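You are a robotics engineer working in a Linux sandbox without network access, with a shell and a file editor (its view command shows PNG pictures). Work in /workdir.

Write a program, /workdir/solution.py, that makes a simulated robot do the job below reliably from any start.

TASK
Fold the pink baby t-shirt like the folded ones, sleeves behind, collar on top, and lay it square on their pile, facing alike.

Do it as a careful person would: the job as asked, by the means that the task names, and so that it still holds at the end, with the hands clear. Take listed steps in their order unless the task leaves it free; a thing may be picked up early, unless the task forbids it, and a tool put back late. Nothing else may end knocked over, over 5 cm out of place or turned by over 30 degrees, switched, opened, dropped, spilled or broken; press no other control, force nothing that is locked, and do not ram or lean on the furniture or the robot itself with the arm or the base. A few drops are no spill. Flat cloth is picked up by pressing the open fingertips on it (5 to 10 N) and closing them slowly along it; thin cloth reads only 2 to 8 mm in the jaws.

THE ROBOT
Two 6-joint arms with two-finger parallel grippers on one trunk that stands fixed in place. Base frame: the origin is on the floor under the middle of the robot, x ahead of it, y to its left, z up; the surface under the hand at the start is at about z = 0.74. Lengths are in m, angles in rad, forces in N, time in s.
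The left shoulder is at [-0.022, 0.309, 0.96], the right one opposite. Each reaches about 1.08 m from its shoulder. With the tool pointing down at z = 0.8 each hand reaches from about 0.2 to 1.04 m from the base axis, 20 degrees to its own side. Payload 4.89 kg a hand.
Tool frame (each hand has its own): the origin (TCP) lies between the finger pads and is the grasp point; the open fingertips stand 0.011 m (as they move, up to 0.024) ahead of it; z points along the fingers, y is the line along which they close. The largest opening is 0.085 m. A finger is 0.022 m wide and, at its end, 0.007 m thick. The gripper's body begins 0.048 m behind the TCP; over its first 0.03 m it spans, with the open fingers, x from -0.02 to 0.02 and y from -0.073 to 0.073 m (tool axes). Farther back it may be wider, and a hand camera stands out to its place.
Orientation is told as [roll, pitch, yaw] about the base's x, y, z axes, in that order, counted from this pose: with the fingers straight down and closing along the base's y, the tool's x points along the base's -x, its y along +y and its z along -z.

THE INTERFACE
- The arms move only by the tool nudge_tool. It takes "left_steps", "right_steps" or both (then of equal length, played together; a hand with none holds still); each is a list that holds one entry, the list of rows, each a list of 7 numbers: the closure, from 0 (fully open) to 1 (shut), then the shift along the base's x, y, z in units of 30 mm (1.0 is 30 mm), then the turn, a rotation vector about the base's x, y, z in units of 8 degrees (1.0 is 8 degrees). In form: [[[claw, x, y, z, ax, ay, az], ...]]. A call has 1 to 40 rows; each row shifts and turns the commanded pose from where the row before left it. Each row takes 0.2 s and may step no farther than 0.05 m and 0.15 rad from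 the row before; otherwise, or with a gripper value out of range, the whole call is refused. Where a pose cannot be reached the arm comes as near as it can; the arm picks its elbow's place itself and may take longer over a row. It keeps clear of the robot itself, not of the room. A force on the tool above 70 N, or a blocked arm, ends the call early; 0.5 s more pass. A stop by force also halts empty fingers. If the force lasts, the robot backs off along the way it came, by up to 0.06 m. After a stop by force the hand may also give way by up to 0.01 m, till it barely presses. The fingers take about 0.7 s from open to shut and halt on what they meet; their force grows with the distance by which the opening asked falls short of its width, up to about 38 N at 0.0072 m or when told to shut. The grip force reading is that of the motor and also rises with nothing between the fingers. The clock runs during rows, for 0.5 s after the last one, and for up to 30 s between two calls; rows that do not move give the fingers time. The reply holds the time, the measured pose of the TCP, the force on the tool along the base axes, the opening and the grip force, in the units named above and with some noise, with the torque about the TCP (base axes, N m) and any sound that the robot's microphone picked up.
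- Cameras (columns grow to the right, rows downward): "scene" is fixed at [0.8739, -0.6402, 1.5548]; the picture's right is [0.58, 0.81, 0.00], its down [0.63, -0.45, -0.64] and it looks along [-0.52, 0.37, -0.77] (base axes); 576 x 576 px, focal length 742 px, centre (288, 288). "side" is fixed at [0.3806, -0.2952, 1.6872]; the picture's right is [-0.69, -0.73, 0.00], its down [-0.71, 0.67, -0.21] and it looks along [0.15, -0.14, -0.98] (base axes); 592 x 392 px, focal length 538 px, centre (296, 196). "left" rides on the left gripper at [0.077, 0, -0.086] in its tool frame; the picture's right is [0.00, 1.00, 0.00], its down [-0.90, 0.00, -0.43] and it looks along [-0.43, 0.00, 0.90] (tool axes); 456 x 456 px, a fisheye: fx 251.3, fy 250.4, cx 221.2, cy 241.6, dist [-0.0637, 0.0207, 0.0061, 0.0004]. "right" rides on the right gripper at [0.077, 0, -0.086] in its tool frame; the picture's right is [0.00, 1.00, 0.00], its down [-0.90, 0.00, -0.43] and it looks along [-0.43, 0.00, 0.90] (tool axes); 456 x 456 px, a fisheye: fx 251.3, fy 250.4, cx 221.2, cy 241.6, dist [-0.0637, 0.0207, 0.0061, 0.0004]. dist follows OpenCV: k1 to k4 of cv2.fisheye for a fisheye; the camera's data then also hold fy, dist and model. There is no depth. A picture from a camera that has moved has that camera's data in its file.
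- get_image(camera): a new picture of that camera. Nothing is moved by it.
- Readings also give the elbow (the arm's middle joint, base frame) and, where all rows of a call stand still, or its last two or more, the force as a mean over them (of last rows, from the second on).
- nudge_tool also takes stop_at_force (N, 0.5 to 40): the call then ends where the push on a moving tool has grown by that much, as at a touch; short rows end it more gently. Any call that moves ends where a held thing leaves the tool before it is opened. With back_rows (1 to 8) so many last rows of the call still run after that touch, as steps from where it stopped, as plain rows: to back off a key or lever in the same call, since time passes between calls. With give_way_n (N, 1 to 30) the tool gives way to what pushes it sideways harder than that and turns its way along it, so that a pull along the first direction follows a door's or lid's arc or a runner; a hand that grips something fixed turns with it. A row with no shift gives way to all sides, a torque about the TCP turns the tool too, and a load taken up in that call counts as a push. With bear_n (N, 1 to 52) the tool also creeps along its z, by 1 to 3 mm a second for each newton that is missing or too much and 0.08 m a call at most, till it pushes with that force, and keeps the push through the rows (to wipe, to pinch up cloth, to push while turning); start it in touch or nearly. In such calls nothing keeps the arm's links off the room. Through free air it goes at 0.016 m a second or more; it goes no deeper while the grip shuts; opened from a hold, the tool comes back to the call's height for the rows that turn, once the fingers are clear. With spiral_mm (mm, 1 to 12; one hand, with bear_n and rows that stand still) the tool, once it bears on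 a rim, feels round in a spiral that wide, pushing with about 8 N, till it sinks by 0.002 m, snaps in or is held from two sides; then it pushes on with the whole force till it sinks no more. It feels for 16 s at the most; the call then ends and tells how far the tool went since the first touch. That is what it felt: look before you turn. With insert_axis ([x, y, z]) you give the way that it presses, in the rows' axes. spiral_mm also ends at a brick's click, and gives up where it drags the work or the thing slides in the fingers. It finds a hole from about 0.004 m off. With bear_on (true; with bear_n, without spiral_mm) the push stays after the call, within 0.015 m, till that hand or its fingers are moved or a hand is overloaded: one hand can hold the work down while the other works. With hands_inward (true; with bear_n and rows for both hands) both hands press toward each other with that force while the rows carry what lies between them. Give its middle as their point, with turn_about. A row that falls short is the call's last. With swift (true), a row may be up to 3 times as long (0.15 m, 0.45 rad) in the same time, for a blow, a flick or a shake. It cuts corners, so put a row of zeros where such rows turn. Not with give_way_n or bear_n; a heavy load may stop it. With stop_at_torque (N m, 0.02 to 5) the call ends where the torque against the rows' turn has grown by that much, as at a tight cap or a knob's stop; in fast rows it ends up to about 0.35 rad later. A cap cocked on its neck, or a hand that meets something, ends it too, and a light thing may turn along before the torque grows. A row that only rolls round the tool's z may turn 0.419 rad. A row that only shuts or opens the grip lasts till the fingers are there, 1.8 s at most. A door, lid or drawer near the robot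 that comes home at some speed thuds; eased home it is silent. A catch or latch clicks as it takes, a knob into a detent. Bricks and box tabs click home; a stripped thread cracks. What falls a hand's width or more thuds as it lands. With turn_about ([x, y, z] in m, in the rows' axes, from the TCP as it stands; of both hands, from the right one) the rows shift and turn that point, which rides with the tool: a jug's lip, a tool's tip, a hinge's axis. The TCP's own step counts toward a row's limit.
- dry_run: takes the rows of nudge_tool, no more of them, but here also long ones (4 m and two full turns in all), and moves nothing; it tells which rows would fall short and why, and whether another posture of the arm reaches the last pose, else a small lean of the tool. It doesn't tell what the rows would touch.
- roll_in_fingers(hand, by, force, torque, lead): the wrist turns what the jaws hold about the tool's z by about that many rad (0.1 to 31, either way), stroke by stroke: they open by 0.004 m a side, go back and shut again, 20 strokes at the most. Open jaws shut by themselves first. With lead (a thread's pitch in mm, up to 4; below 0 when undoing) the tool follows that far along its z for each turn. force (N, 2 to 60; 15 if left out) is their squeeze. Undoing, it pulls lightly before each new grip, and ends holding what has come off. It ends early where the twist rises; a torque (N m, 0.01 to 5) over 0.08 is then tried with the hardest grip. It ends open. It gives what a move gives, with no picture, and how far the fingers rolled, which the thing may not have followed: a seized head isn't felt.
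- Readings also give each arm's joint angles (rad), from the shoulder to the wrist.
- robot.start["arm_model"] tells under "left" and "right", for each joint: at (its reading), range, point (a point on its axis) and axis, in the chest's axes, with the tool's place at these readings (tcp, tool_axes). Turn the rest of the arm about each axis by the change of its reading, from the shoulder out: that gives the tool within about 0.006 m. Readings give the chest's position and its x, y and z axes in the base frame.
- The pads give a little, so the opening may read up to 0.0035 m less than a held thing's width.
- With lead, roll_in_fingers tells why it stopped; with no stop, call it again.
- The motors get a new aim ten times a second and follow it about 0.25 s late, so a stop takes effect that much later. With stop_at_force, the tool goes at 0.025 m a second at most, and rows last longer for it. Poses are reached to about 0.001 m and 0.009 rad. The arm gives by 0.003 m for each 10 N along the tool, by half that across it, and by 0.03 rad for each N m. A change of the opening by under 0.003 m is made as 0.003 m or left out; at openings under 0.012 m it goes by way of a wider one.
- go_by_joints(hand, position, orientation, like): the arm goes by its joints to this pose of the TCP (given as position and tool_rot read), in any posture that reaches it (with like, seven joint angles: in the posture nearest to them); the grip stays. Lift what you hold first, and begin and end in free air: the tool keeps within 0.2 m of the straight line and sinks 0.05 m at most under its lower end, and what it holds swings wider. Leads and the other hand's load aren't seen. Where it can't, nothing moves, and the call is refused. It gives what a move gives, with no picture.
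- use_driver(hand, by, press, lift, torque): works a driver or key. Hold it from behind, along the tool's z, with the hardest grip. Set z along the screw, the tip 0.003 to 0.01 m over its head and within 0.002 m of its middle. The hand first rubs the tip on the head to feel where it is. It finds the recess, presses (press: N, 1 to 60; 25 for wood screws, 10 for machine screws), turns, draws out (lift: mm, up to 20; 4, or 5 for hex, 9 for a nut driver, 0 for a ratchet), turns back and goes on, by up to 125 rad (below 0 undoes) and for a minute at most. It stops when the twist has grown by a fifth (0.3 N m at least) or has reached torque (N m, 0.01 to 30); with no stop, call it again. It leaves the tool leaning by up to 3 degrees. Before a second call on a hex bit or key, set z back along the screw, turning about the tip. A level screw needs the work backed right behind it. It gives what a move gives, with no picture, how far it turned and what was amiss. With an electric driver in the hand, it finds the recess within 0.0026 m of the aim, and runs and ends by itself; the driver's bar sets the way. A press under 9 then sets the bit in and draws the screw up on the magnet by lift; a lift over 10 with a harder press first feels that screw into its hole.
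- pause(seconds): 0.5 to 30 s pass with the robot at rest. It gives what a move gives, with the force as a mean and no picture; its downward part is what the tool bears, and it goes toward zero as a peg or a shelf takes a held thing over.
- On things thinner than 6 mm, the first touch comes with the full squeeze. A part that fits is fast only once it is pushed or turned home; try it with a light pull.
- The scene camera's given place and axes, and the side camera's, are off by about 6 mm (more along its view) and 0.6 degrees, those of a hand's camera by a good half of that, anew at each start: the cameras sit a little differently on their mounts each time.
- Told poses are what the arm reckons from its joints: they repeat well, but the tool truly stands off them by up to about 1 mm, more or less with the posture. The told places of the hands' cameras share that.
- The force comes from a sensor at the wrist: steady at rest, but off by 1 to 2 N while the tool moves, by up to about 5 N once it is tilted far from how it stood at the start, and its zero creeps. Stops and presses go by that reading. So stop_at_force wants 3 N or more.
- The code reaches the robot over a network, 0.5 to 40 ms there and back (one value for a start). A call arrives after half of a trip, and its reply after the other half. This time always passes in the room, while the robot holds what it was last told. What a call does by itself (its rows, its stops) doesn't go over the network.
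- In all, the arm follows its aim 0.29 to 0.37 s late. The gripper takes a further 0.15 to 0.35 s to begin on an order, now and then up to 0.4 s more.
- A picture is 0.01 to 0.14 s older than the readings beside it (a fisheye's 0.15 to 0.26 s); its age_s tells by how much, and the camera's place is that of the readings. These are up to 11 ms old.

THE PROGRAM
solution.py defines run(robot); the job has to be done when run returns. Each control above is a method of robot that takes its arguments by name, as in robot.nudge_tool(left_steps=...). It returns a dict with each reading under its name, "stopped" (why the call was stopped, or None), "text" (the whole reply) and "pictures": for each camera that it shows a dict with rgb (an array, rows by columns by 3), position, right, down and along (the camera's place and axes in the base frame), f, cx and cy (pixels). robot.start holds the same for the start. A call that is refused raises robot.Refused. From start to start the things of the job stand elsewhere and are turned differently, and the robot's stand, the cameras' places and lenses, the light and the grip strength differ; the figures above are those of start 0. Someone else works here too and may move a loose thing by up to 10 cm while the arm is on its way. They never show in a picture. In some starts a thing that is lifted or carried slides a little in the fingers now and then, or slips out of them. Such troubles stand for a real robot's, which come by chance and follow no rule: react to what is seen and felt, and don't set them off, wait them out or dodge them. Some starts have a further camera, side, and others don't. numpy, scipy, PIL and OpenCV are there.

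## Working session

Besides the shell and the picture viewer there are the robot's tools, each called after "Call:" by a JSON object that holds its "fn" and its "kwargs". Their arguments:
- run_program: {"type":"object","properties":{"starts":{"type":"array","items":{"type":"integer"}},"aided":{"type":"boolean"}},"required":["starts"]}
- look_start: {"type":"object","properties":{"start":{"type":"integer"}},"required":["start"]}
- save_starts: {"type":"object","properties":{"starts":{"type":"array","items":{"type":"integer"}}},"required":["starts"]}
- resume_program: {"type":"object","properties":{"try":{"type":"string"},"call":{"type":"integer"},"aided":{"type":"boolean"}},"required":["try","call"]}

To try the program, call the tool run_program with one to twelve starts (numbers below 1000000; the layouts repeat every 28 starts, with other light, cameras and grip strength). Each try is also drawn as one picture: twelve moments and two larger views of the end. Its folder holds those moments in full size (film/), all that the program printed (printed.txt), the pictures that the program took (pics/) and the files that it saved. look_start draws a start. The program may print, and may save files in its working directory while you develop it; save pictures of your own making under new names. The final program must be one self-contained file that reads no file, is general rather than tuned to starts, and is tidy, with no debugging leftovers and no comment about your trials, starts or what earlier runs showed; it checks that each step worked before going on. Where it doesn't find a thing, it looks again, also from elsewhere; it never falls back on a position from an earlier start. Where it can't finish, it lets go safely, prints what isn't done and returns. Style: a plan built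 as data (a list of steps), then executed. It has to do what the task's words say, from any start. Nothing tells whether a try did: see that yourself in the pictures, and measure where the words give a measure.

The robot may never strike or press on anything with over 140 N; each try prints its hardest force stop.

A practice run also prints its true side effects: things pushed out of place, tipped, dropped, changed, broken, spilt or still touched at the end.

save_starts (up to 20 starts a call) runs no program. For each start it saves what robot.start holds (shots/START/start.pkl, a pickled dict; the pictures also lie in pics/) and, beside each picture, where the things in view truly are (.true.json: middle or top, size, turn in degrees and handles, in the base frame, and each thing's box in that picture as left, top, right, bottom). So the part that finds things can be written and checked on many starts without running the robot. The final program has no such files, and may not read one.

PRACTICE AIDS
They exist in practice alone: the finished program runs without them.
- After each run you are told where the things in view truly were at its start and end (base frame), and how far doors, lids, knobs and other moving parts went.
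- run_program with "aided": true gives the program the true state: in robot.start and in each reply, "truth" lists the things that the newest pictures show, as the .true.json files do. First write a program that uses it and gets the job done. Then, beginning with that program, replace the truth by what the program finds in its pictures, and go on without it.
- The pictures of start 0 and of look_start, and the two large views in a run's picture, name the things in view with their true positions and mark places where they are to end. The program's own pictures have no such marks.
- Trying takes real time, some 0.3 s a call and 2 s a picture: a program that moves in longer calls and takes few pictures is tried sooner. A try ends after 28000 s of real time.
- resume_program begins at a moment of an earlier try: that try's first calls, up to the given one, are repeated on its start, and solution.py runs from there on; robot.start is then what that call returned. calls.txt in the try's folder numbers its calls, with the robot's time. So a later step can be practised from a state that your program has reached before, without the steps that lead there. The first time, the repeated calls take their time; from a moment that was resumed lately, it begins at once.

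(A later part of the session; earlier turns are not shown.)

```bash
cd /workdir; ls; wc -l src/*.py; cat mk.sh; python ends.py 38
```

```text
base.py
base_old.py
common.py
ends.py
lib0.py
mk.sh
pics
rows.py
runs
sc.py
sg.py
shots
solution.py
src
src_old
src_v2
src_v3
start0
stats.py
tmp
view.py
   48 src/a_head.py
  117 src/b_arm.py
  116 src/c_move.py
  118 src/d_see.py
   27 src/debug.py
  172 src/e_shape.py
  153 src/f_plan.py
  202 src/g_route.py
  246 src/h_job.py
 1199 total
#!/bin/bash
cd /workdir && cat src/[a-z]_*.py src/debug.py > base.py
29 s -99 87 n -86 74 n@-.07 (-80, 73) @0 (-86, 74) @.04 (-84, 73)
31 s -99 78 n -87 88 n@-.07 (-86, 82) @0 (-86, 86) @.04 (-82, 87)
33 s -87 96 n -95 62 n@-.07 (-94, 57) @0 (-93, 61) @.04 (-93, 61)
35 s -87 96 n -102 71 n@-.07 (-89, 54) @0 (-101, 70) @.04 (-102, 66)
36 s -93 93 n -78 84 n@-.07 (-78, 74) @0 (-76, 83) @.04 (-73, 84)
37 s -109 78 n -79 85 n@-.07 (-74, 80) @0 (-79, 84) @.04 (-79, 80)
41 s -97 82 n -81 79 n@-.07 (-70, 74) @0 (-74, 77) @.04 (-80, 78)
48 s -92 102 n -97 61 n@-.07 (-96, 54) @0 (-96, 61) @.04 (-95, 60)
49 s -92 85 n -76 94 n@-.07 (-76, 86) @0 (-68, 94) @.04 (-69, 91)
50 s -87 92 n -114 49 n@-.07 (-103, 43) @0 (-112, 48) @.04 (-113, 47)
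52 s -97 80 n -79 88 n@-.07 (-77, 88) @0 (-79, 84) @.04 (-77, 81)
```

```bash
cd /workdir; cat src/a_head.py src/b_arm.py src/c_move.py
```

```text
"""Fold the pink baby t-shirt and lay it on the pile of folded ones.

Every fold is made by gravity: both hands pinch the cloth on the line of the
fold, lift it till it hangs, and lay it down so that the flap ends underneath.
After each step a hand camera looks at the shirt from above, and the plan goes
on from the last step whose result it shows. A pile that one of the arms cannot
reach is slid nearer for the last step and slid back afterwards.
"""
from collections import namedtuple
from itertools import permutations, product

import cv2
import numpy as np
from scipy import ndimage
from scipy.optimize import least_squares
from scipy.spatial.transform import Rotation

HANDS = ("left", "right")
SIDE = {"left": 1.0, "right": -1.0}
TABLE_Z = 0.74


class Trouble(Exception):
    """A step did not go as it should."""


class Slip(Trouble):
    """A hand has no hold of the cloth."""


def unit(angle):
    return np.stack([np.cos(angle), np.sin(angle)], -1)


def left_of(v):
    return np.stack([-v[..., 1], v[..., 0]], -1)


def heading(v):
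    return np.arctan2(v[..., 1], v[..., 0])


def wrap(angle):
    return (angle + np.pi) % (2 * np.pi) - np.pi


def norm(v):
    return np.linalg.norm(v, axis=-1)


# ---------------------------------------------------------------- arm model
# A pose is [x, y, z, yaw, lean x, lean y]: the place of the shut fingertips,
# the turn about the vertical, and the angle by which the fingers point aside.

TIP = 0.024                       # shut fingertips ahead of the TCP
TIP_TO_WRIST = 0.266
UPPER_ARM, FOREARM, WRIST_LINK = 0.425, 0.392, 0.100
SHOULDER_OFFSET, WRIST_OFFSET = 0.138, 0.134
STRETCH = UPPER_ARM + FOREARM - 0.008
MOST_ROLL = 2.9
BASE = {h: np.array([0.06, 0.42 * SIDE[h], 0.96]) for h in HANDS}
PARK = {h: np.array([0.42, 0.42 * SIDE[h], 1.05, 0.0, 0.0, 0.0]) for h in HANDS}
UP = np.array([0.0, 0.0, 1.0])
FINGERS_DOWN = np.diag([-1.0, 1.0, -1.0])

# Balls that cover a hand: x, y, z from the fingertips in tool axes, radius.
HAND_BALLS = np.array([
    [0, 0, -0.030, 0.020], [0, 0.045, -0.090, 0.025], [0, -0.045, -0.090, 0.025],
    [0.077, 0, -0.110, 0.028], [-0.045, 0, -0.160, 0.028], [0, 0, -0.120, 0.042],
    [0, 0, -0.170, 0.042], [0, 0, -0.220, 0.042], [0, 0, -0.266, 0.045], [0, 0, -0.300, 0.042]])


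def pose_of(xy, z, yaw, lean=(0.0, 0.0)):
    return np.array([xy[0], xy[1], z, yaw, lean[0], lean[1]])


def turn_of(pose):
    """The turn of each pose away from 'fingers straight down'."""
    flat = np.reshape(pose, (-1, 6))
    lean = np.stack([flat[:, 5], -flat[:, 4], 0 * flat[:, 4]], -1)
    return Rotation.from_rotvec(lean) * Rotation.from_rotvec(flat[:, 3:4] * UP)


def axes_of(pose):
    return (turn_of(pose).as_matrix() @ FINGERS_DOWN).reshape(pose.shape[:-1] + (3, 3))


Posture = namedtuple("Posture", "axes wrist link inward ahead forearm_end spare roll")


def posture(hand, pose):
    """Where the wrist's joints stand, how much reach is to spare, and the last joint's angle."""
    axes = axes_of(pose)
    wrist = pose[..., :3] - TIP_TO_WRIST * axes[..., 2]
    out = (wrist - BASE[hand])[..., :2]
    swing = heading(out) + SIDE[hand] * np.arcsin(np.minimum(WRIST_OFFSET / norm(out), 1.0))
    ahead = np.stack([np.cos(swing), np.sin(swing), 0 * swing], -1)
    aside = np.cross(UP, ahead)
    link = np.cross(axes[..., 2], aside)
    link /= norm(link)[..., None]
    inward = -SIDE[hand] * aside
    forearm_end = wrist - WRIST_LINK * link - WRIST_OFFSET * inward
    span = norm(forearm_end - BASE[hand])
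    roll = np.arctan2(-(link * axes[..., 1]).sum(-1), -(link * axes[..., 0]).sum(-1))
    roll = pose[..., 3] - swing + wrap(roll - pose[..., 3] + swing)
    return Posture(axes, wrist, link, inward, ahead, forearm_end,
                   np.minimum(STRETCH - span, span - 0.22), roll)


def unwound(hand, poses):
    """The poses, turned by whole turns so that the last joint stays near the middle of its range."""
    roll = posture(hand, poses).roll.mean()
    return poses + [0, 0, 0, wrap(roll) - roll, 0, 0]


def radial(hand, places):
    """The direction from the arm's base to these places."""
    return unit(heading(places[..., :2] - BASE[hand][:2]))


def within_reach(hand, poses, toward, most):
    """Each pose, leant just so far toward that side that the arm reaches it, and by how much."""
    amounts = np.linspace(0, 1, 15)[:, None] * most * np.ones(len(poses))
    tried = np.repeat(poses[None], len(amounts), 0)
    tried[..., 4:] += amounts[..., None] * toward
    pick = (posture(hand, tried).spare > 0.012).argmax(0), np.arange(len(poses))
    return tried[pick], amounts[pick]


def leant_out(hand, pose):
    """The pose, leant away from the arm's base if the arm does not reach it otherwise."""
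    return within_reach(hand, pose[None], radial(hand, pose), 1.0)[0][0]


def arm_balls(hand, pose):
    """Centres and radii of balls that cover the arm, those of the hand first."""
    p = posture(hand, pose)
    out = p.forearm_end - BASE[hand]
    span = np.clip(norm(out), 0.1, UPPER_ARM + FOREARM)
    rise = np.arctan2(out[..., 2], (out * p.ahead).sum(-1)) + np.arccos(
        np.clip((UPPER_ARM ** 2 + span ** 2 - FOREARM ** 2) / (2 * UPPER_ARM * span), -1, 1))
    elbow = BASE[hand] + UPPER_ARM * (np.cos(rise)[..., None] * p.ahead + np.sin(rise)[..., None] * UP)
    knuckle = p.wrist - WRIST_LINK * p.link
    shift = SHOULDER_OFFSET * p.inward
    bars = [(p.wrist, knuckle - 0.04 * p.link, 4, 0.045),
            (knuckle, p.forearm_end - 0.04 * p.inward, 4, 0.045),
            (p.forearm_end, elbow, 8, 0.047),
            (elbow + 1.2 * shift, BASE[hand] + shift, 6, 0.062)]
    centres = [pose[..., :3] + p.axes @ ball[:3] for ball in HAND_BALLS]
    radii = list(HAND_BALLS[:, 3])
    for a, b, count, radius in bars:
        centres += [a + (b - a) * k for k in np.linspace(0, 1, count)]
        radii += [radius] * count
    return np.stack(centres, -2), np.array(radii)


def ball_gap(first, second):
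    """The least distance between two sets of balls."""
    (a, ra), (b, rb) = first, second
    squares = (a ** 2).sum(-1)[..., :, None] + (b ** 2).sum(-1)[..., None, :] - 2 * a @ np.swapaxes(b, -1, -2)
    return (np.sqrt(np.maximum(squares, 0)) - ra[:, None] - rb).min((-1, -2))


def arm_gap(left, right):
    return ball_gap(arm_balls("left", left), arm_balls("right", right))


# ------------------------------------------------------------------- motion

ROW_SHIFT, ROW_TURN = 0.030, np.radians(8)     # the units of a row
MOST_TURN = 0.14                               # rad a row
FAST, CARRY, GENTLE, CREEP = 0.048, 0.040, 0.022, 0.005      # m a row
OPEN, READY, RELEASE, SHUT = 0.0, 0.58, 0.65, 1.0
CLOTH_GIVE = 0.0055                            # how far folded cloth gives under a light touch

# A waypoint: the poses of both hands, the step of the rows that lead there, and rows of rest.
Way = namedtuple("Way", "left right step rest", defaults=(FAST, 0))


def width_of(pair):
    return norm(pair[0, :2] - pair[1, :2])


def rows_between(start, ways):
    """The poses of both hands, row by row: an array of rows by hands by 6."""
    poses = [np.array(start)]
    for way in ways:
        a, b = poses[-1], np.array([way.left, way.right])
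        turn = np.abs(b[:, 3] - a[:, 3]) + norm(b[:, 4:] - a[:, 4:])
        shift = norm(b[:, :3] - a[:, :3]) + TIP * norm(b[:, 4:] - a[:, 4:])
        count = int(np.ceil(max(shift.max() / way.step, turn.max() / MOST_TURN, 1)))
        poses += [a + (b - a) * k / count for k in range(1, count + 1)] + [b] * way.rest
    return np.array(poses)


class Hands:
    """The two arms, driven by waypoints."""

    def __init__(self, robot):
        self.robot = robot
        self.reading = robot.start
        self.claw = {h: OPEN if self.opening(h) > 0.012 else SHUT for h in HANDS}
        self.told = {}

    def opening(self, hand):
        return self.reading[hand + "_opening"]

    def pose(self, hand):
        turn = Rotation.from_euler("xyz", self.reading[hand + "_tool_rot"])
        fingers = turn.apply(-UP)
        lean = fingers[:2] / np.sinc(np.arccos(np.clip(-fingers[2], -1, 1)) / np.pi)
        yaw = (Rotation.from_rotvec([-lean[1], lean[0], 0]) * turn).as_rotvec()[2]
        tip = self.reading[hand + "_position"] + TIP * fingers
        return unwound(hand, pose_of(tip, tip[2], yaw, lean))

    def poses(self):
        return np.array([self.pose(h) for h in HANDS])

    def call(self, rows, **options):
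        steps = {h + "_steps": [np.round(r, 5).tolist()] for h, r in rows.items()}
        try:
            self.reading = self.robot.nudge_tool(**steps, **options)
        except self.robot.Refused as refusal:
            raise Trouble(f"a move was refused: {refusal}")
        self.told.update({hand: r[-1][0] for hand, r in rows.items()})
        self.claw.update({hand: self.told[hand] for hand in rows})
        DEBUG and debug_call(self, rows)

    def follow(self, ways, **options):
        """Move both hands through the waypoints, and see that they have arrived."""
        poses = rows_between(self.poses(), ways)
        for first in range(0, len(poses) - 1, 40):
            part = poses[first:first + 41]
            rows = {}
            for i, hand in enumerate(HANDS):
                if np.ptp(poses[:, i], axis=0).max() < 1e-3 and self.claw[hand] == self.told.get(hand):
                    continue
                turn = turn_of(part[:, i])
                tcp = part[:, i, :3] + TIP * turn.apply(UP)
                rows[hand] = np.column_stack([
                    np.full(len(part) - 1, self.claw[hand]), np.diff(tcp, axis=0) / ROW_SHIFT,
                    (turn[1:] * turn[:-1].inv()).as_rotvec() / ROW_TURN])
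            if not rows:
                return
            self.call(rows, **options)
            if "left the tool" in str(self.reading["stopped"]) and self.claw["left"] == self.claw["right"] == SHUT:
                raise Slip("the cloth slipped out of a hand")
            if self.reading["stopped"] and "stop_at_force" in options:
                return
            if norm(self.poses()[:, :3] - part[-1, :, :3]).max() > 0.02:
                raise Trouble(f"the hands did not arrive ({self.reading['stopped']})")

    def grip(self, claw):
        self.call({hand: [[claw] + [0.0] * 6] for hand in HANDS})

    def pinch(self):
        """Press the fingertips on the cloth and close them slowly along it."""
        claws = [READY] * 3 + [0.7, 0.8, 0.9] + [SHUT] * 4
        self.call({hand: [[claw, 0, 0, -0.002, 0, 0, 0] for claw in claws] for hand in HANDS}, bear_n=7)

    def stretch(self, pair):
        """Draw the hands apart toward these poses till the cloth is taut, and give the width to keep."""
        self.follow([Way(*pair, CREEP)], stop_at_force=3)
        return width_of(self.poses()) - 0.008 if self.reading["stopped"] else width_of(pair)

    def touch(self, hand):
        """Lower the shut fingers till they bear lightly on the cloth under them, and give its height."""
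        self.call({hand: [[SHUT] + [0.0] * 6] * 40}, bear_n=5)
        if self.reading[hand + "_contact_force"][2] < 2:
            raise Trouble("the fingers touch nothing")
        return self.pose(hand)[2] + CLOTH_GIVE

    def holding(self):
        return [hand for hand in HANDS if self.claw[hand] == SHUT and self.opening(hand) > 0.0007]

    def check_hold(self):
        if len(self.holding()) < 2:
            raise Slip("a hand holds no cloth")

    def picture(self, camera):
        return self.robot.get_image(camera=camera)["pictures"][camera]
```

```bash
cd /workdir; cat src/d_see.py src/e_shape.py
```

```text
# ----------------------------------------------------------------- pictures


def project(picture, points):
    """The pixels at which a camera sees these points; negative where it doesn't."""
    rel = points - np.array(picture["position"])
    x, y, z = (rel @ np.array(picture[k]) for k in ("right", "down", "along"))
    r = np.hypot(x, y) + 1e-9
    angle = np.arctan2(r, z)
    if picture.get("model") == "fisheye":
        spread = angle * np.polyval(list(picture["dist"][::-1]) + [1.0], angle ** 2)
    else:
        spread = np.tan(np.minimum(angle, 1.0))
    pixels = np.stack([picture["cx"] + picture["f"] * spread * x / r,
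                       picture["cy"] + picture.get("fy", picture["f"]) * spread * y / r], -1)
    return np.where(angle[..., None] < 0.95, pixels, -10.0).astype(np.float32)


class Grid:
    """A square of cells on the table; rows run along x, columns along y."""

    def __init__(self, centre, half, cell):
        self.cell = cell
        self.size = int(2 * half / cell)
        self.origin = np.array(centre[:2]) - half

    def places(self, cells):
        return self.origin + self.cell * np.asarray(cells)

    def all_places(self):
        return self.places(np.moveaxis(np.indices((self.size, self.size)), 0, -1))

    def sample(self, image, places, outside=0.0):
        cells = np.moveaxis((places[None] - self.origin) / self.cell, -1, 0)
        return ndimage.map_coordinates(np.asarray(image, np.float32), cells, order=1, cval=outside)[0]


class TopView:
    """A picture redrawn as a map of the plane at height z."""

    def __init__(self, picture, grid, z):
        self.grid = grid
        places = grid.all_places()
        pixels = project(picture, np.dstack([places, np.full(places.shape[:2], z)]))
        rgb = cv2.GaussianBlur(picture["rgb"].astype(np.float32), (0, 0), 0.7)
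        self.rgb = cv2.remap(rgb, pixels, None, cv2.INTER_LINEAR) + 1.0
        self.bright = self.rgb.mean(-1)
        self.red = np.log(self.rgb[..., 0] / self.rgb[..., 1])
        self.blue = np.log(self.rgb[..., 2] / self.rgb[..., 1])


def blobs(mask, cell, least):
    """The connected parts of a mask with at least that area, the largest first."""
    labels, count = ndimage.label(mask)
    areas = np.bincount(labels.ravel(), minlength=count + 1)[1:] * cell ** 2
    return [labels == k + 1 for k in np.argsort(-areas) if areas[k] >= least]


def plainly_pink(view):
    return (view.bright > 70) & (view.red > 0.17) & (view.red < 0.6) & (view.blue > -0.02) & (view.blue < view.red)


def plainly_green(view):
    return (view.bright > 80) & (view.red < -0.05) & (view.blue < 0.03) & (view.blue > view.red - 0.03)


def plainly_wood(view):
    return (view.bright > 70) & (view.red > 0.0) & (view.red < 0.3) & (view.blue < -0.08) & (view.blue > -0.45)


def rough_place(pictures, test):
    """Where most pictures show a patch of the colour that passes the test."""
    grid = Grid((0.75, 0.0), 0.75, 0.005)
    votes = sum(ndimage.binary_opening(test(TopView(p, grid, TABLE_Z + 0.04)), iterations=2).astype(float)
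                for p in pictures)
    votes = ndimage.uniform_filter(votes, 25)
    if votes.max() < 0.2:
        return None
    return grid.places(np.argwhere(blobs(votes > 0.7 * votes.max(), grid.cell, 0)[0]).mean(0))


def typical(image, mask):
    return np.median(image[mask]) if mask.any() else np.nan


def pink_cells(view):
    """The cells whose colour is nearer to the shirt's than to the table's."""
    tint = view.red + view.blue
    pink, wood = plainly_pink(view), plainly_wood(view)
    return ((tint > 0.5 * typical(tint, pink) + 0.5 * typical(tint, wood)) & (view.red < 0.7)
            & (view.red > 0.5 * typical(view.red, pink)) & (view.bright > 0.4 * typical(view.bright, pink)))


def green_cells(view):
    """The cells whose colour is nearer to that of the pile's top than to the table's."""
    tint = view.blue - view.red
    green, wood = plainly_green(view), plainly_wood(view)
    return ((tint > 0.6 * typical(tint, green) + 0.4 * typical(tint, wood)) & (view.red < 0.08)
            & (view.bright > 0.5 * typical(view.bright, green)))


def table_cells(view):
    wood = plainly_wood(view)
    return ((np.hypot(view.red - typical(view.red, wood), view.blue - typical(view.blue, wood)) < 0.13)
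            & (view.bright > 0.55 * typical(view.bright, wood)))


def top_height(pictures, place):
    """The height at which two pictures agree best about the pattern round a place."""
    grid = Grid(place, 0.05, 0.0015)
    heights = np.arange(TABLE_Z, TABLE_Z + 0.15, 0.002)
    scores = []
    for z in heights:
        views = [TopView(picture, grid, z).bright for picture in pictures]
        scores.append(np.corrcoef([(v - ndimage.gaussian_filter(v, 6)).ravel() for v in views])[0, 1])
    return heights[np.nanargmax(scores)]


# ------------------------------------------------------------------- shapes
# A frame lies on a garment: s runs from its lower edge toward the collar, n to the left of that.


class Frame(namedtuple("Frame", "origin angle")):
    def at(self, s, n=0.0):
        ahead = unit(np.asarray(self.angle))
        return self.origin + np.asarray(s)[..., None] * ahead + np.asarray(n)[..., None] * left_of(ahead)

    def local(self, places):
        """s and n of these places."""
        ahead = unit(self.angle)
        return (places - self.origin) @ np.column_stack([ahead, left_of(ahead)])


def outline(*halves):
    """Points just outside and inside the edges of a shape, as rows of s, n and distance.

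    Each half is a list of lines; the first lies left of the middle, the last right of it.
    """
    rows = []
    for side, half in ((1.0, halves[0]), (-1.0, halves[-1])):
        for line in half:
            line = np.array(line) * [1.0, side]
            for a, b in zip(line[:-1], line[1:]):
                count = int(np.ceil(norm(b - a) / 0.008))
                edge = a + (b - a) * (np.arange(count)[:, None] + 0.5) / count
                outward = side * left_of(b - a) / norm(b - a)
                rows += [np.column_stack([edge + d * outward, np.full(count, d)]) for d in (-0.003, 0.003)]
    return np.vstack(rows)


CELL = 0.0015
HALF_WIDTH = 0.1315
FLAT_PRINT, HALVED_PRINT = 0.230, 0.063      # s of the print
CUFF = np.vstack([outline([[(0, 0), (0, 0.040), (0.012, 0.040)]])]
                 + [(s, n, 0.008) for s in (0.0, 0.003) for n in (-0.048, 0.048)])
HEM = outline([[(0, 0), (0, HALF_WIDTH), (0.08, HALF_WIDTH)]])
FLAT = outline([[(0, 0), (0, HALF_WIDTH), (0.16, HALF_WIDTH)],
                [(0.308, 0.115), (0.327, 0.075), (0.343, 0.050), (0.332, 0.030), (0.328, 0.0)]])
HALVED = outline([[(0, 0), (0, 0.125)], [(0.160, 0.090), (0.168, 0.050), (0.165, 0.0)]])
PACKET = outline([[(0, 0), (0.003, 0.052), (0.016, 0.069), (0.100, 0.080), (0.147, 0.077), (0.162, 0.062),
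                   (0.170, 0.042), (0.163, 0.015), (0.163, 0)]])

Fit = namedtuple("Fit", "frame misfit")


class Silhouette:
    """The outline of a thing on a grid."""

    def __init__(self, mask, grid):
        self.grid = grid
        self.mask = mask
        gap = ndimage.distance_transform_edt(~self.mask) - ndimage.distance_transform_edt(self.mask)
        self.field = ndimage.gaussian_filter(gap - 0.5 * np.sign(gap), 1.0) * grid.cell
        self.area = self.mask.sum() * grid.cell ** 2
        self.centre = grid.places(np.argwhere(self.mask).mean(0))
        contours = cv2.findContours(self.mask.astype(np.uint8), cv2.RETR_EXTERNAL, cv2.CHAIN_APPROX_NONE)[0]
        self.rim = grid.places(max(contours, key=len)[::2, 0, ::-1])

    def distance(self, places):
        """How far these places lie outside; negative inside."""
        return self.grid.sample(self.field, places, outside=0.1)

    def reach(self, place, direction):
        """How far it is from a place inside to the edge."""
        steps = np.arange(0.0, 0.4, 0.001)
        return steps[np.argmax(self.distance(place + steps[:, None] * direction) > 0)]

    def corners(self):
        """The sharpest corners, each as its place, the direction into it and the share of cloth round it."""
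        cover = ndimage.gaussian_filter(self.mask.astype(np.float32), 0.02 / self.grid.cell)
        inward = unit(heading(np.stack([self.grid.sample(slope, self.rim) for slope in np.gradient(cover)], -1)))
        shares = self.grid.sample(cover, self.rim)
        found = []
        while shares.min() < 0.42:
            k = np.argmin(shares)
            found.append((self.rim[k], inward[k], shares[k]))
            shares[norm(self.rim - self.rim[k]) < 0.06] = np.inf
        return found

    def fits(self, shape, count=4):
        """The best ways to lay a shape on this outline, each at another place."""
        def errors(x):
            return self.distance(Frame(x[..., None, :2], x[..., 2:]).at(shape[:, 0], shape[:, 1])) - shape[:, 2]

        base = np.abs(shape[shape[:, 0] < 0.004, 1]).max()
        span = int(0.3 * base / self.grid.cell)
        chords = np.roll(self.rim, -span, 0) - np.roll(self.rim, span, 0)
        guesses = np.column_stack([self.rim, heading(left_of(chords))])
        costs = np.minimum(np.abs(errors(guesses)), 0.03).mean(-1)
        found = []
        while len(found) < count and np.isfinite(costs).any():
            guess = guesses[np.argmin(costs)]
            costs[norm(self.rim - guess[:2]) < base] = np.inf
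            x = least_squares(errors, guess, loss="soft_l1", f_scale=0.003, x_scale=[1, 1, 5], diff_step=1e-4,
                              max_nfev=20).x
            found.append(Fit(Frame(x[:2], wrap(x[2])), np.percentile(np.abs(errors(x)), 95)))
        return sorted(found, key=lambda fit: fit.misfit)


def largest_patch(cells, grid, least):
    """The outline of the largest patch of these cells, if it has at least that area."""
    patches = blobs(ndimage.binary_opening(cells, iterations=2), grid.cell, least)
    return Silhouette(ndimage.binary_fill_holes(patches[0]), grid) if patches else None


PILE_LENGTH, PILE_WIDTH = 0.175, 0.16


class Pile(namedtuple("Pile", "frame top")):
    @property
    def centre(self):
        return self.frame.at(PILE_LENGTH / 2)

    def distance(self, places):
        """How far these places lie beside the pile."""
        inside = self.frame.local(places) - [PILE_LENGTH / 2, 0.0]
        return norm(np.maximum(np.abs(inside) - [PILE_LENGTH / 2, PILE_WIDTH / 2], 0))

    def shifted(self, shift):
        return Pile(Frame(self.frame.origin + shift, self.frame.angle), self.top)


def free_room(pictures, pile):
    """The part of the table that is bare or has just the shirt or the pile on it."""
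    grid = Grid((0.75, 0.0), 0.8, 0.005)
    free = pile.distance(grid.all_places()) < 0.035
    for picture in pictures:
        view = TopView(picture, grid, TABLE_Z)
        shirt = ndimage.binary_dilation(ndimage.binary_opening(plainly_pink(view), iterations=2), iterations=4)
        free = free | ndimage.binary_opening(table_cells(view) | shirt, iterations=6)
    return Silhouette(ndimage.binary_closing(free, iterations=2), grid)


# shirt: its outline; floor: the height of what it lies on; print_place: the middle of its print,
# if that shows; green: the area of the pile's top that shows; pile; held: where the hands last let go
Sight = namedtuple("Sight", "shirt floor print_place green pile held")


def read_shirt(picture, place, floor, pile, held):
    """What a picture shows of the shirt near that place, or None."""
    view = TopView(picture, Grid(place, 0.36, CELL), floor + (0.006 if floor == TABLE_Z else 0.014))
    cells = pink_cells(view)
    shirt = largest_patch(ndimage.binary_closing(cells, iterations=3), view.grid, 0.012)
    if shirt is None:
        return None
    white = ndimage.binary_erosion(shirt.mask, iterations=5) & ~cells & (view.bright > typical(view.bright, cells))
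    print_place = view.grid.places(np.argwhere(white).mean(0)) if white.sum() * CELL ** 2 > 1e-4 else None
    green = ndimage.binary_opening(plainly_green(view), iterations=2) & (pile.distance(view.grid.all_places()) < 0.1)
    DEBUG and debug_sight(view, shirt, white)
    return Sight(shirt, floor, print_place, green.sum() * CELL ** 2, pile, held)


def faults_of(sight):
    """What is amiss with the shirt as a neatly folded one on the pile."""
    if sight.floor == TABLE_Z:
        return ["does not lie on the pile"]
    frame = sight.pile.frame
    rim = frame.local(sight.shirt.rim)
    size = np.ptp(rim, axis=0)
    overhang = np.array([[0.0, -PILE_WIDTH / 2] - rim.min(0), rim.max(0) - [PILE_LENGTH, PILE_WIDTH / 2]])
    DEBUG and log('PACKET', size.round(3), overhang.round(3).tolist(), 'fill %.3f green %.4f' % (sight.shirt.area / size.prod(), sight.green), sight.print_place is not None and frame.local(sight.print_place).round(3))
    checks = {
        "has not the size of the others": np.abs(size - [PILE_LENGTH, PILE_WIDTH]).max() > 0.025,
        "is not flush with the pile": overhang.max() > 0.018 or overhang.min() < -0.025 or sight.green > 0.006,
        "is not square": sight.shirt.area < 0.85 * size.prod(),
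        "does not show its front in the middle":
            sight.print_place is None or norm(sight.print_place - frame.at(HALVED_PRINT)) > 0.03}
    return [fault for fault, found in checks.items() if found]
```

```bash
cd /workdir; cat src/f_plan.py src/g_route.py
```

```text
# --------------------------------------------------------------------- plan
# In each step both hands pinch the shirt, lift it and lay it down again, dragging it across
# the line between them. Seen from the first grip to the second, they drag to the left.
#   find:   reads the possible holds off the shirt as it lies; none where the step does not apply
#   grips:  s and n of the two pinches on the shirt
#   lift:   waypoints: how far along the drag from the pinch, and how high
#   lay:    waypoints: how far along the drag from the end (for both pinches or for each), and how high
#   ends:   s and n of the pinches once laid, where they differ from the grips
#   needs:  s and n of the corners of the room that it takes on the table; none if it goes on the pile
#   then:   the number of the step of the plan that it prepares
#   taut:   whether the hands move apart only as far as the cloth lets them
#   sides:  1, and -1 if the step may be mirrored
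#   splays: how far the hands may lean apart, in the order tried

Step = namedtuple("Step", "name find grips lift lay ends needs then taut sides splays",
                  defaults=(None, None, None, False, (1.0,), (0.0, 0.2)))

# places: of both pinches; outward: the heading of each pleat, away from the other hand;
# ends: s and n of both pinches once laid; frame: that of the shirt, where it is known;
# side: -1 for the mirrored step; sense: -1 to turn the shirt over; floor: the height of the pinches
Hold = namedtuple("Hold", "places outward ends frame side sense floor cost", defaults=(None, 1.0, 1.0, TABLE_Z, 0.0))


def plain_hold(step, frame, side=1.0, floor=TABLE_Z):
    """The hold of a step on a shirt that lies just so."""
    grips, ends = (np.array(points)[::int(side)] * [1.0, side] for points in (step.grips, step.ends or step.grips))
    places = frame.at(*grips.T)
    return Hold(places, heading(places - places[::-1]), ends, frame, side, floor=floor)


def set_in(shirt, place, direction, depth):
    """The place, shifted so that it lies that deep inside the edge in this direction."""
    inside = place - 0.02 * direction
    return place + np.clip(shirt.reach(inside, direction) - 0.02 - depth, -0.015, 0.015) * direction


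def face_up_fit(sight, shape, tolerance, chest):
    """The frame of the shirt if it has this shape and shows its print on the chest."""
    if sight.print_place is None or sight.floor > TABLE_Z:
        return None
    for fit in sight.shirt.fits(shape):
        if fit.misfit < tolerance and (np.abs(fit.frame.local(sight.print_place) - [chest, 0]) < [0.02, 0.03]).all():
            return fit.frame
    return None


def find_cuffs(step, sight):
    """A pinch at the upper end of each cuff, which is where the sleeve's edge runs on farther."""
    cuffs = [fit.frame for fit in sight.shirt.fits(CUFF, 6) if fit.misfit < 0.0035][:2]
    if len(cuffs) < 2:
        return []
    places = []
    for cuff in cuffs:
        along = np.linspace(0.015, 0.045, 7)
        side = min((1, -1), key=lambda k: np.abs(sight.shirt.distance(cuff.at(along, k * 0.040))).mean())
        places.append(cuff.at(0.014, side * 0.024))
    order = np.argsort([-place[1] for place in places])
    return [Hold(np.array(places)[order], np.array([c.angle + np.pi for c in cuffs])[order], np.array(step.grips))]


def find_hem(step, sight):
    """A pinch at each end of the hem; a shirt that lies open without showing its print is turned over."""
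    fit = sight.shirt.fits(HEM)[0]
    if fit.misfit > 0.012 or sight.shirt.area < 0.055:
        return []
    hold = plain_hold(step, fit.frame)
    places = [set_in(sight.shirt, set_in(sight.shirt, place, -unit(fit.frame.angle), 0.013), unit(outward), 0.017)
              for place, outward in zip(hold.places, hold.outward)]
    hold = hold._replace(places=np.array(places))
    if sight.print_place is None and sight.shirt.area > 0.078:
        hold = hold._replace(ends=hold.ends[::-1], sense=-1.0)
    return [hold]


def find_middle(step, sight):
    frame = face_up_fit(sight, FLAT, 0.016, FLAT_PRINT)
    return [plain_hold(step, frame)] if frame else []


def find_side(step, sight):
    """Pinches on the line of either side fold, measured from the print."""
    frame = face_up_fit(sight, HALVED, 0.016, HALVED_PRINT)
    if frame is None:
        return []
    frame = frame._replace(origin=frame.at(0.0, frame.local(sight.print_place)[1] - 0.002))
    return [plain_hold(step, frame, side) for side in step.sides]


def find_on_pile(step, sight):
    holds = [plain_hold(step, sight.pile.frame, side, sight.floor) for side in step.sides]
    return [hold for hold in holds if sight.floor > TABLE_Z and sight.shirt.distance(hold.places).max() < 0]


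def find_corners(step, sight):
    """Pinches at two sharp corners, well apart but not across the whole shirt, and not those last held."""
    holds = []
    for pair in permutations(sight.shirt.corners(), 2):
        tips, inward, shares = (np.array(part) for part in zip(*pair))
        width = norm(tips[0] - tips[1])
        held = sum(norm(tips - place).min() < 0.05 for place in sight.held)
        cost = 10 * max(0.26 - width, 1.5 * (width - 0.34), 0) + 6 * shares.sum() + 0.3 * held ** 2
        if width > 0.13 and sight.pile.distance(tips).min() > 0.04:
            holds.append(Hold(tips + 0.018 * inward, heading(-inward), np.array(step.grips), cost=cost))
    return sorted(holds, key=lambda hold: hold.cost)[:8]


def both_sides(corners):
    return corners + [(s, -n) for s, n in corners[::-1]]


LONG_LAY = [(-0.34, 0.37), (-0.34, 0.31), (-0.075, 0.046), (0.0, 0.011)]
CLOSE_SPLAYS = (0.2, 0.33, 0.0, 0.5)

PLAN = [
    Step("spread it by the cuffs", find_cuffs, then=1, taut=True,
         grips=[(0.20, 0.188), (0.20, -0.188)],
         lift=[(0.0, 0.085), (0.0, 0.36)],
         lay=[(-0.27, 0.35), (-0.27, 0.236), (-0.07, 0.036), (0.0, 0.011)],
         needs=both_sides([(-0.03, 0.13), (0.2, 0.2), (0.23, 0.05)])),
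    Step("lay it flat by the hem", find_hem, then=2,
         grips=[(0.013, -0.1135), (0.013, 0.1135)],
         lift=[(-0.03, 0.056), (-0.21, 0.37)],
         lay=LONG_LAY,
         needs=both_sides([(0, 0.13), (0.1, 0.13), (0.19, 0.165), (0.243, 0.205), (0.34, 0.05)])),
    Step("fold the lower half behind", find_middle, then=3,
         grips=[(0.172, -0.105), (0.172, 0.105)],
         lift=[(0.0, 0.06), (0.0, 0.25)],
         lay=[(-0.17, 0.23), (-0.163, 0.165), (-0.033, 0.035), (0.0, 0.008)],
         ends=[(0.015, -0.105), (0.015, 0.105)],
         needs=both_sides([(0, 0.15), (0.075, 0.205), (0.175, 0.05)])),
    Step("fold the sleeves behind, onto the pile", find_side, sides=(1.0, -1.0), splays=CLOSE_SPLAYS,
         grips=[(0.022, 0.075), (0.143, 0.075)],
         lift=[(-0.015, 0.05), (-0.135, 0.33)],
         lay=[(0.015, 0.30), (0.0, 0.265), ((-0.12, -0.10), 0.195), ((-0.19, -0.16), 0.145),
              ((-0.125, -0.11), 0.118), (-0.03, 0.035), (0.0, 0.016)],
         ends=[(0.026, 0.060), (0.147, 0.060)]),
]

# For a shirt to which no step of the plan applies.
REMEDIES = [
    Step("take it off the pile", find_on_pile, then=3, sides=(1.0, -1.0), splays=CLOSE_SPLAYS,
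         grips=[(0.026, 0.055), (0.147, 0.055)],
         lift=[(-0.015, 0.05), (-0.06, 0.33)],
         lay=[(-0.29, 0.37), (-0.29, 0.27), (-0.06, 0.04), (0.0, 0.014)],
         needs=[(0.0, 0.09), (0.18, 0.09), (0.18, -0.2), (0.0, -0.2)]),
    Step("shake it out by two corners", find_corners, then=1, taut=True,
         grips=[(0.013, -0.188), (0.013, 0.188)],
         lift=[(0.0, 0.085), (0.0, 0.40)],
         lay=LONG_LAY,
         needs=both_sides([(0, 0.19), (0.25, 0.17), (0.33, 0.05)])),
]


# ------------------------------------------------------------------- routes

# The poses of both hands (an array of waypoints by hands by 6) over the pinch, at it, through
# the lift and the carry, through the lay, and clear above its end.
Route = namedtuple("Route", "cost poses")
HOVER = 0.07
CARRY_POINTS = 2
NO_WAY = 100.0
LADEN_LEAN = 0.45      # keeps the hand off the shirt while the fingertips push the pile under it


def is_clear(hand, poses, pile):
    """Whether the arm reaches all these poses without touching the table or the pile."""
    stance = posture(hand, poses)
    centres, radii = arm_balls(hand, poses)
    ground = np.full(centres.shape[:-1], TABLE_Z)
    if pile:
        ground[pile.distance(centres[..., :2]) < radii + 0.01] = pile.top
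    return bool(stance.spare.min() > 0.004 and np.abs(stance.roll).max() < MOST_ROLL
                and (centres[..., 2] - radii > ground + 0.002).all())


def is_safe(rows, pile):
    return (all(is_clear(hand, rows[:, i], pile) for i, hand in enumerate(HANDS))
            and arm_gap(rows[:, 0], rows[:, 1]).min() > 0.008)


def rows_through(poses):
    return rows_between(poses[0], [Way(*pair) for pair in poses[1:]])


def drawn_in(poses, width):
    """The poses of both hands, no farther apart than that; the hand with more reach to spare yields."""
    yields = np.argmax([posture(hand, poses[:, i]).spare.mean() for i, hand in enumerate(HANDS)])
    line = poses[:, yields, :2] - poses[:, 1 - yields, :2]
    poses = poses.copy()
    poses[:, yields, :2] -= line * np.maximum(1 - width / norm(line), 0)[:, None]
    return poses


def track(step, hold, target, surface):
    """The places, heights and pleat headings of both pinches, waypoint by waypoint."""
    def shifted(places, path, sense):
        across = sense * left_of(places[1] - places[0]) / width_of(places)
        return [places + np.reshape(u, (-1, 1))[::int(hold.side)] * across for u, _ in path]

    ends = target.at(hold.ends[:, 0], hold.ends[:, 1])
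    if hold.frame:
        ends += (ends - ends[::-1]) * (width_of(hold.places) / width_of(ends) - 1) / 2
    lift = [(0.0, HOVER), (0.0, 0.005 if hold.floor == TABLE_Z else 0.015)] + step.lift
    lay = step.lay + [(step.lay[-1][0] + 0.005, 0.08)]
    before, after = shifted(hold.places, lift, 1.0), shifted(ends, lay, hold.sense)
    lines = before[-1][1] - before[-1][0], ends[1] - ends[0]
    turn = wrap(heading(lines[1]) - heading(lines[0]))
    shares = np.linspace(0, 1, CARRY_POINTS + 2)[1:-1]
    between = []
    for k in shares:
        line = unit(heading(lines[0]) + k * turn) * ((1 - k) * norm(lines[0]) + k * norm(lines[1]))
        between.append((1 - k) * before[-1].mean(0) + k * after[0].mean(0) + np.outer([-0.5, 0.5], line))
    low, high = hold.floor + np.array([z for _, z in lift]), surface + np.array([z for _, z in lay])
    heights = np.concatenate([low, low[-1] + shares * (high[0] - low[-1]), high])
    turns = turn + wrap(heading(ends - ends[::-1]) - turn - hold.outward)
    progress = np.concatenate([np.zeros(len(lift)), shares, np.ones(len(lay))])
    return np.array(before + between + after), heights, hold.outward + progress[:, None] * turns


def hand_routes(hand, places, heights, outward, splay, pile):
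    """The ways for one hand to follow a track, with its camera on the outer or the inner side."""
    toward, most = radial(hand, places), np.where(heights > heights[-2] + 0.05, 1.15, 0.7)
    toward[:2] = unit(outward[0]) * np.sign(unit(outward[0]) @ toward[0])
    most[:2] = 0.55
    poses = np.column_stack([places, heights, outward, -splay * unit(outward)])
    poses, leans = within_reach(hand, poses, toward, most)
    poses[:2, 4:] = poses[np.argmax(leans[:2]), 4:]
    poses[-2, 2] += 0.02 * abs(poses[-2, 4:] @ left_of(unit(outward[-2])))
    cost = 3 * norm(poses[1, 4:]) ** 2 + 2 * leans[-2] ** 2 + (leans ** 2).mean()
    routes = []
    for camera_inside in (0, 1):
        poses = unwound(hand, poses + [0, 0, 0, np.pi, 0, 0])
        if is_clear(hand, poses, pile):
            routes.append(Route(cost + 0.03 * camera_inside + 0.02 * abs(posture(hand, poses).roll.mean()), poses))
    return routes


def best_route(step, hold, target, pile):
    """The easiest way for the two hands to do a step, or None."""
    places, heights, outward = track(step, hold, target, TABLE_Z if step.needs else pile.top)
    routes = []
    for order in ((0, 1), (1, 0)):
        line = places[:, order[0]] - places[:, order[1]]
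        if (line[:, 1] < -0.6 * norm(line)).any():
            continue
        options = {hand: [] for hand in HANDS}
        for splay in step.splays:
            for hand, k in zip(HANDS, order):
                options[hand] += [(route, arm_balls(hand, route.poses))
                                  for route in hand_routes(hand, places[:, k], heights, outward[:, k], splay, pile)]
            if not (options["left"] or options["right"]):
                break
            for (left, a), (right, b) in product(options["left"], options["right"]):
                gap = ball_gap(a, b).min()
                if gap > 0.02:
                    routes.append(Route(left.cost + right.cost + 5 * max(0.045 - gap, 0),
                                        np.stack([left.poses, right.poses], 1)))
            if routes:
                break
    return min(routes, key=lambda route: route.cost, default=None)


def free_places(step, side, room, piles):
    """For each direction, a few frames near both arms where the laid shirt has room, and what each costs."""
    corners = np.array(step.needs + step.needs[:1]) * [1.0, side]
    rim = np.vstack([np.linspace(a, b, 5)[:-1] for a, b in zip(corners[:-1], corners[1:])] + [corners.mean(0)])
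    centres = room.grid.all_places()[::4, ::4].reshape(-1, 2)
    centres = centres[room.distance(centres) < -0.06]
    far = sum(np.maximum(norm(centres - BASE[h][:2]) - 0.6, 0) ** 2 for h in HANDS)
    for angle in np.radians(np.arange(-180, 180, 15)):
        origins = centres - rim[-1, 0] * unit(angle) - rim[-1, 1] * left_of(unit(angle))
        points = Frame(origins[:, None], angle).at(rim[:, 0], rim[:, 1])
        slack = np.min([-room.distance(points)] + [pile.distance(points) - 0.015 for pile in piles], (0, 2))
        crowding = (np.maximum(0.03 - slack, 0) / 0.03) ** 2
        rank = np.where(slack > -0.008, crowding + 5 * far, np.inf)
        for _ in range(4):
            best = np.argmin(rank)
            if np.isfinite(rank[best]):
                yield Frame(origins[best], angle), crowding[best]
            rank[norm(centres - centres[best]) < 0.04] = np.inf


def cost_ahead(step, frame, pile, floor=TABLE_Z):
    """What a step costs if the shirt lies so."""
    routes = [best_route(step, plain_hold(step, frame, side, floor), frame if step.needs else pile.frame, pile)
              for side in step.sides]
    return min((route.cost for route in routes if route), default=NO_WAY)


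def choose_route(step, holds, room, pile, berth):
    """The poses for a step, with the place of the lay picked for the sake of the next step; or None.

    The berth is where the pile will stand for the last step.
    """
    piles = [pile, berth] if step.then == len(PLAN) - 1 else [pile]
    options = []
    for hold in holds:
        for target, cost in free_places(step, hold.side, room, piles) if step.needs else [(pile.frame, 0.0)]:
            route = best_route(step, hold, target, pile)
            if route and step.needs:
                cost += cost_ahead(PLAN[step.then], target, piles[-1])
                cost += 0.5 * max(abs(wrap(target.angle - pile.frame.angle)) - 1.4, 0)
                if hold.frame:
                    cost += 0.1 * abs(wrap(target.angle - hold.frame.angle))
            if route:
                options.append((cost + hold.cost + route.cost, route.poses))
    for cost, poses in sorted(options, key=lambda option: option[0]):
        narrow = drawn_in(poses, width_of(poses[1]))
        if is_safe(rows_through(poses), pile) and (not step.taut or is_safe(rows_through(narrow), pile)):
            DEBUG and debug_route(step, cost, poses)
            return poses
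    return None


def slide_route(pile, shift, lean, room):
    """The poses with which one hand slides the pile along one of its axes with its open fingers; or None."""
    direction = shift / norm(shift)
    half = np.abs(pile.frame.local(pile.frame.origin + direction)) @ [PILE_LENGTH / 2, PILE_WIDTH / 2]
    contact = pile.centre - (half + 0.011) * direction
    if room.distance(contact - 0.06 * direction) > -0.03 or room.distance(pile.centre + shift) > -half - 0.01:
        return None
    path = [(-0.035, 0.13), (-0.035, -0.002), (norm(shift), -0.002), (norm(shift) - 0.03, -0.002),
            (norm(shift) - 0.035, 0.13)]
    for hand in sorted(HANDS, key=lambda h: norm(contact - BASE[h][:2])):
        poses = np.array([pose_of(contact + u * direction, TABLE_Z + z, heading(direction), lean * direction)
                          for u, z in path])
        poses = unwound(hand, within_reach(hand, poses, radial(hand, poses), 0.3)[0])
        poses[:, 2] += 0.045 * np.abs(poses[:, 4:] @ left_of(direction))
        poses = np.array([[pose if h == hand else PARK[h] for h in HANDS] for pose in poses])
        if is_safe(rows_through(poses), None):
            return poses
    return None


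def axis_shifts(pile, distance):
    return distance * unit(pile.frame.angle + np.pi / 2 * np.arange(4))


def find_berth(pile, room):
    """Where both hands can lay the shirt on the pile: where it stands, or slid a little along an axis."""
    def cost(there):
        beside = there.shifted(np.array([-0.1, -0.5 * there.centre[1]]))
        return cost_ahead(PLAN[-1], beside.frame, there.shifted(np.array([0.01, 0.0])), there.top)

    if cost(pile) < NO_WAY:
        return pile
    for distance in (0.08, 0.12, 0.16, 0.20):
        for shift in sorted(axis_shifts(pile, distance), key=lambda shift: norm(pile.centre + shift)):
            berth = pile.shifted(shift)
            if (slide_route(pile, shift, 0.0, room) is not None
                    and slide_route(berth, -shift, LADEN_LEAN, room) is not None and cost(berth) < 0.5 + 2 * distance):
                return berth
    return pile
```

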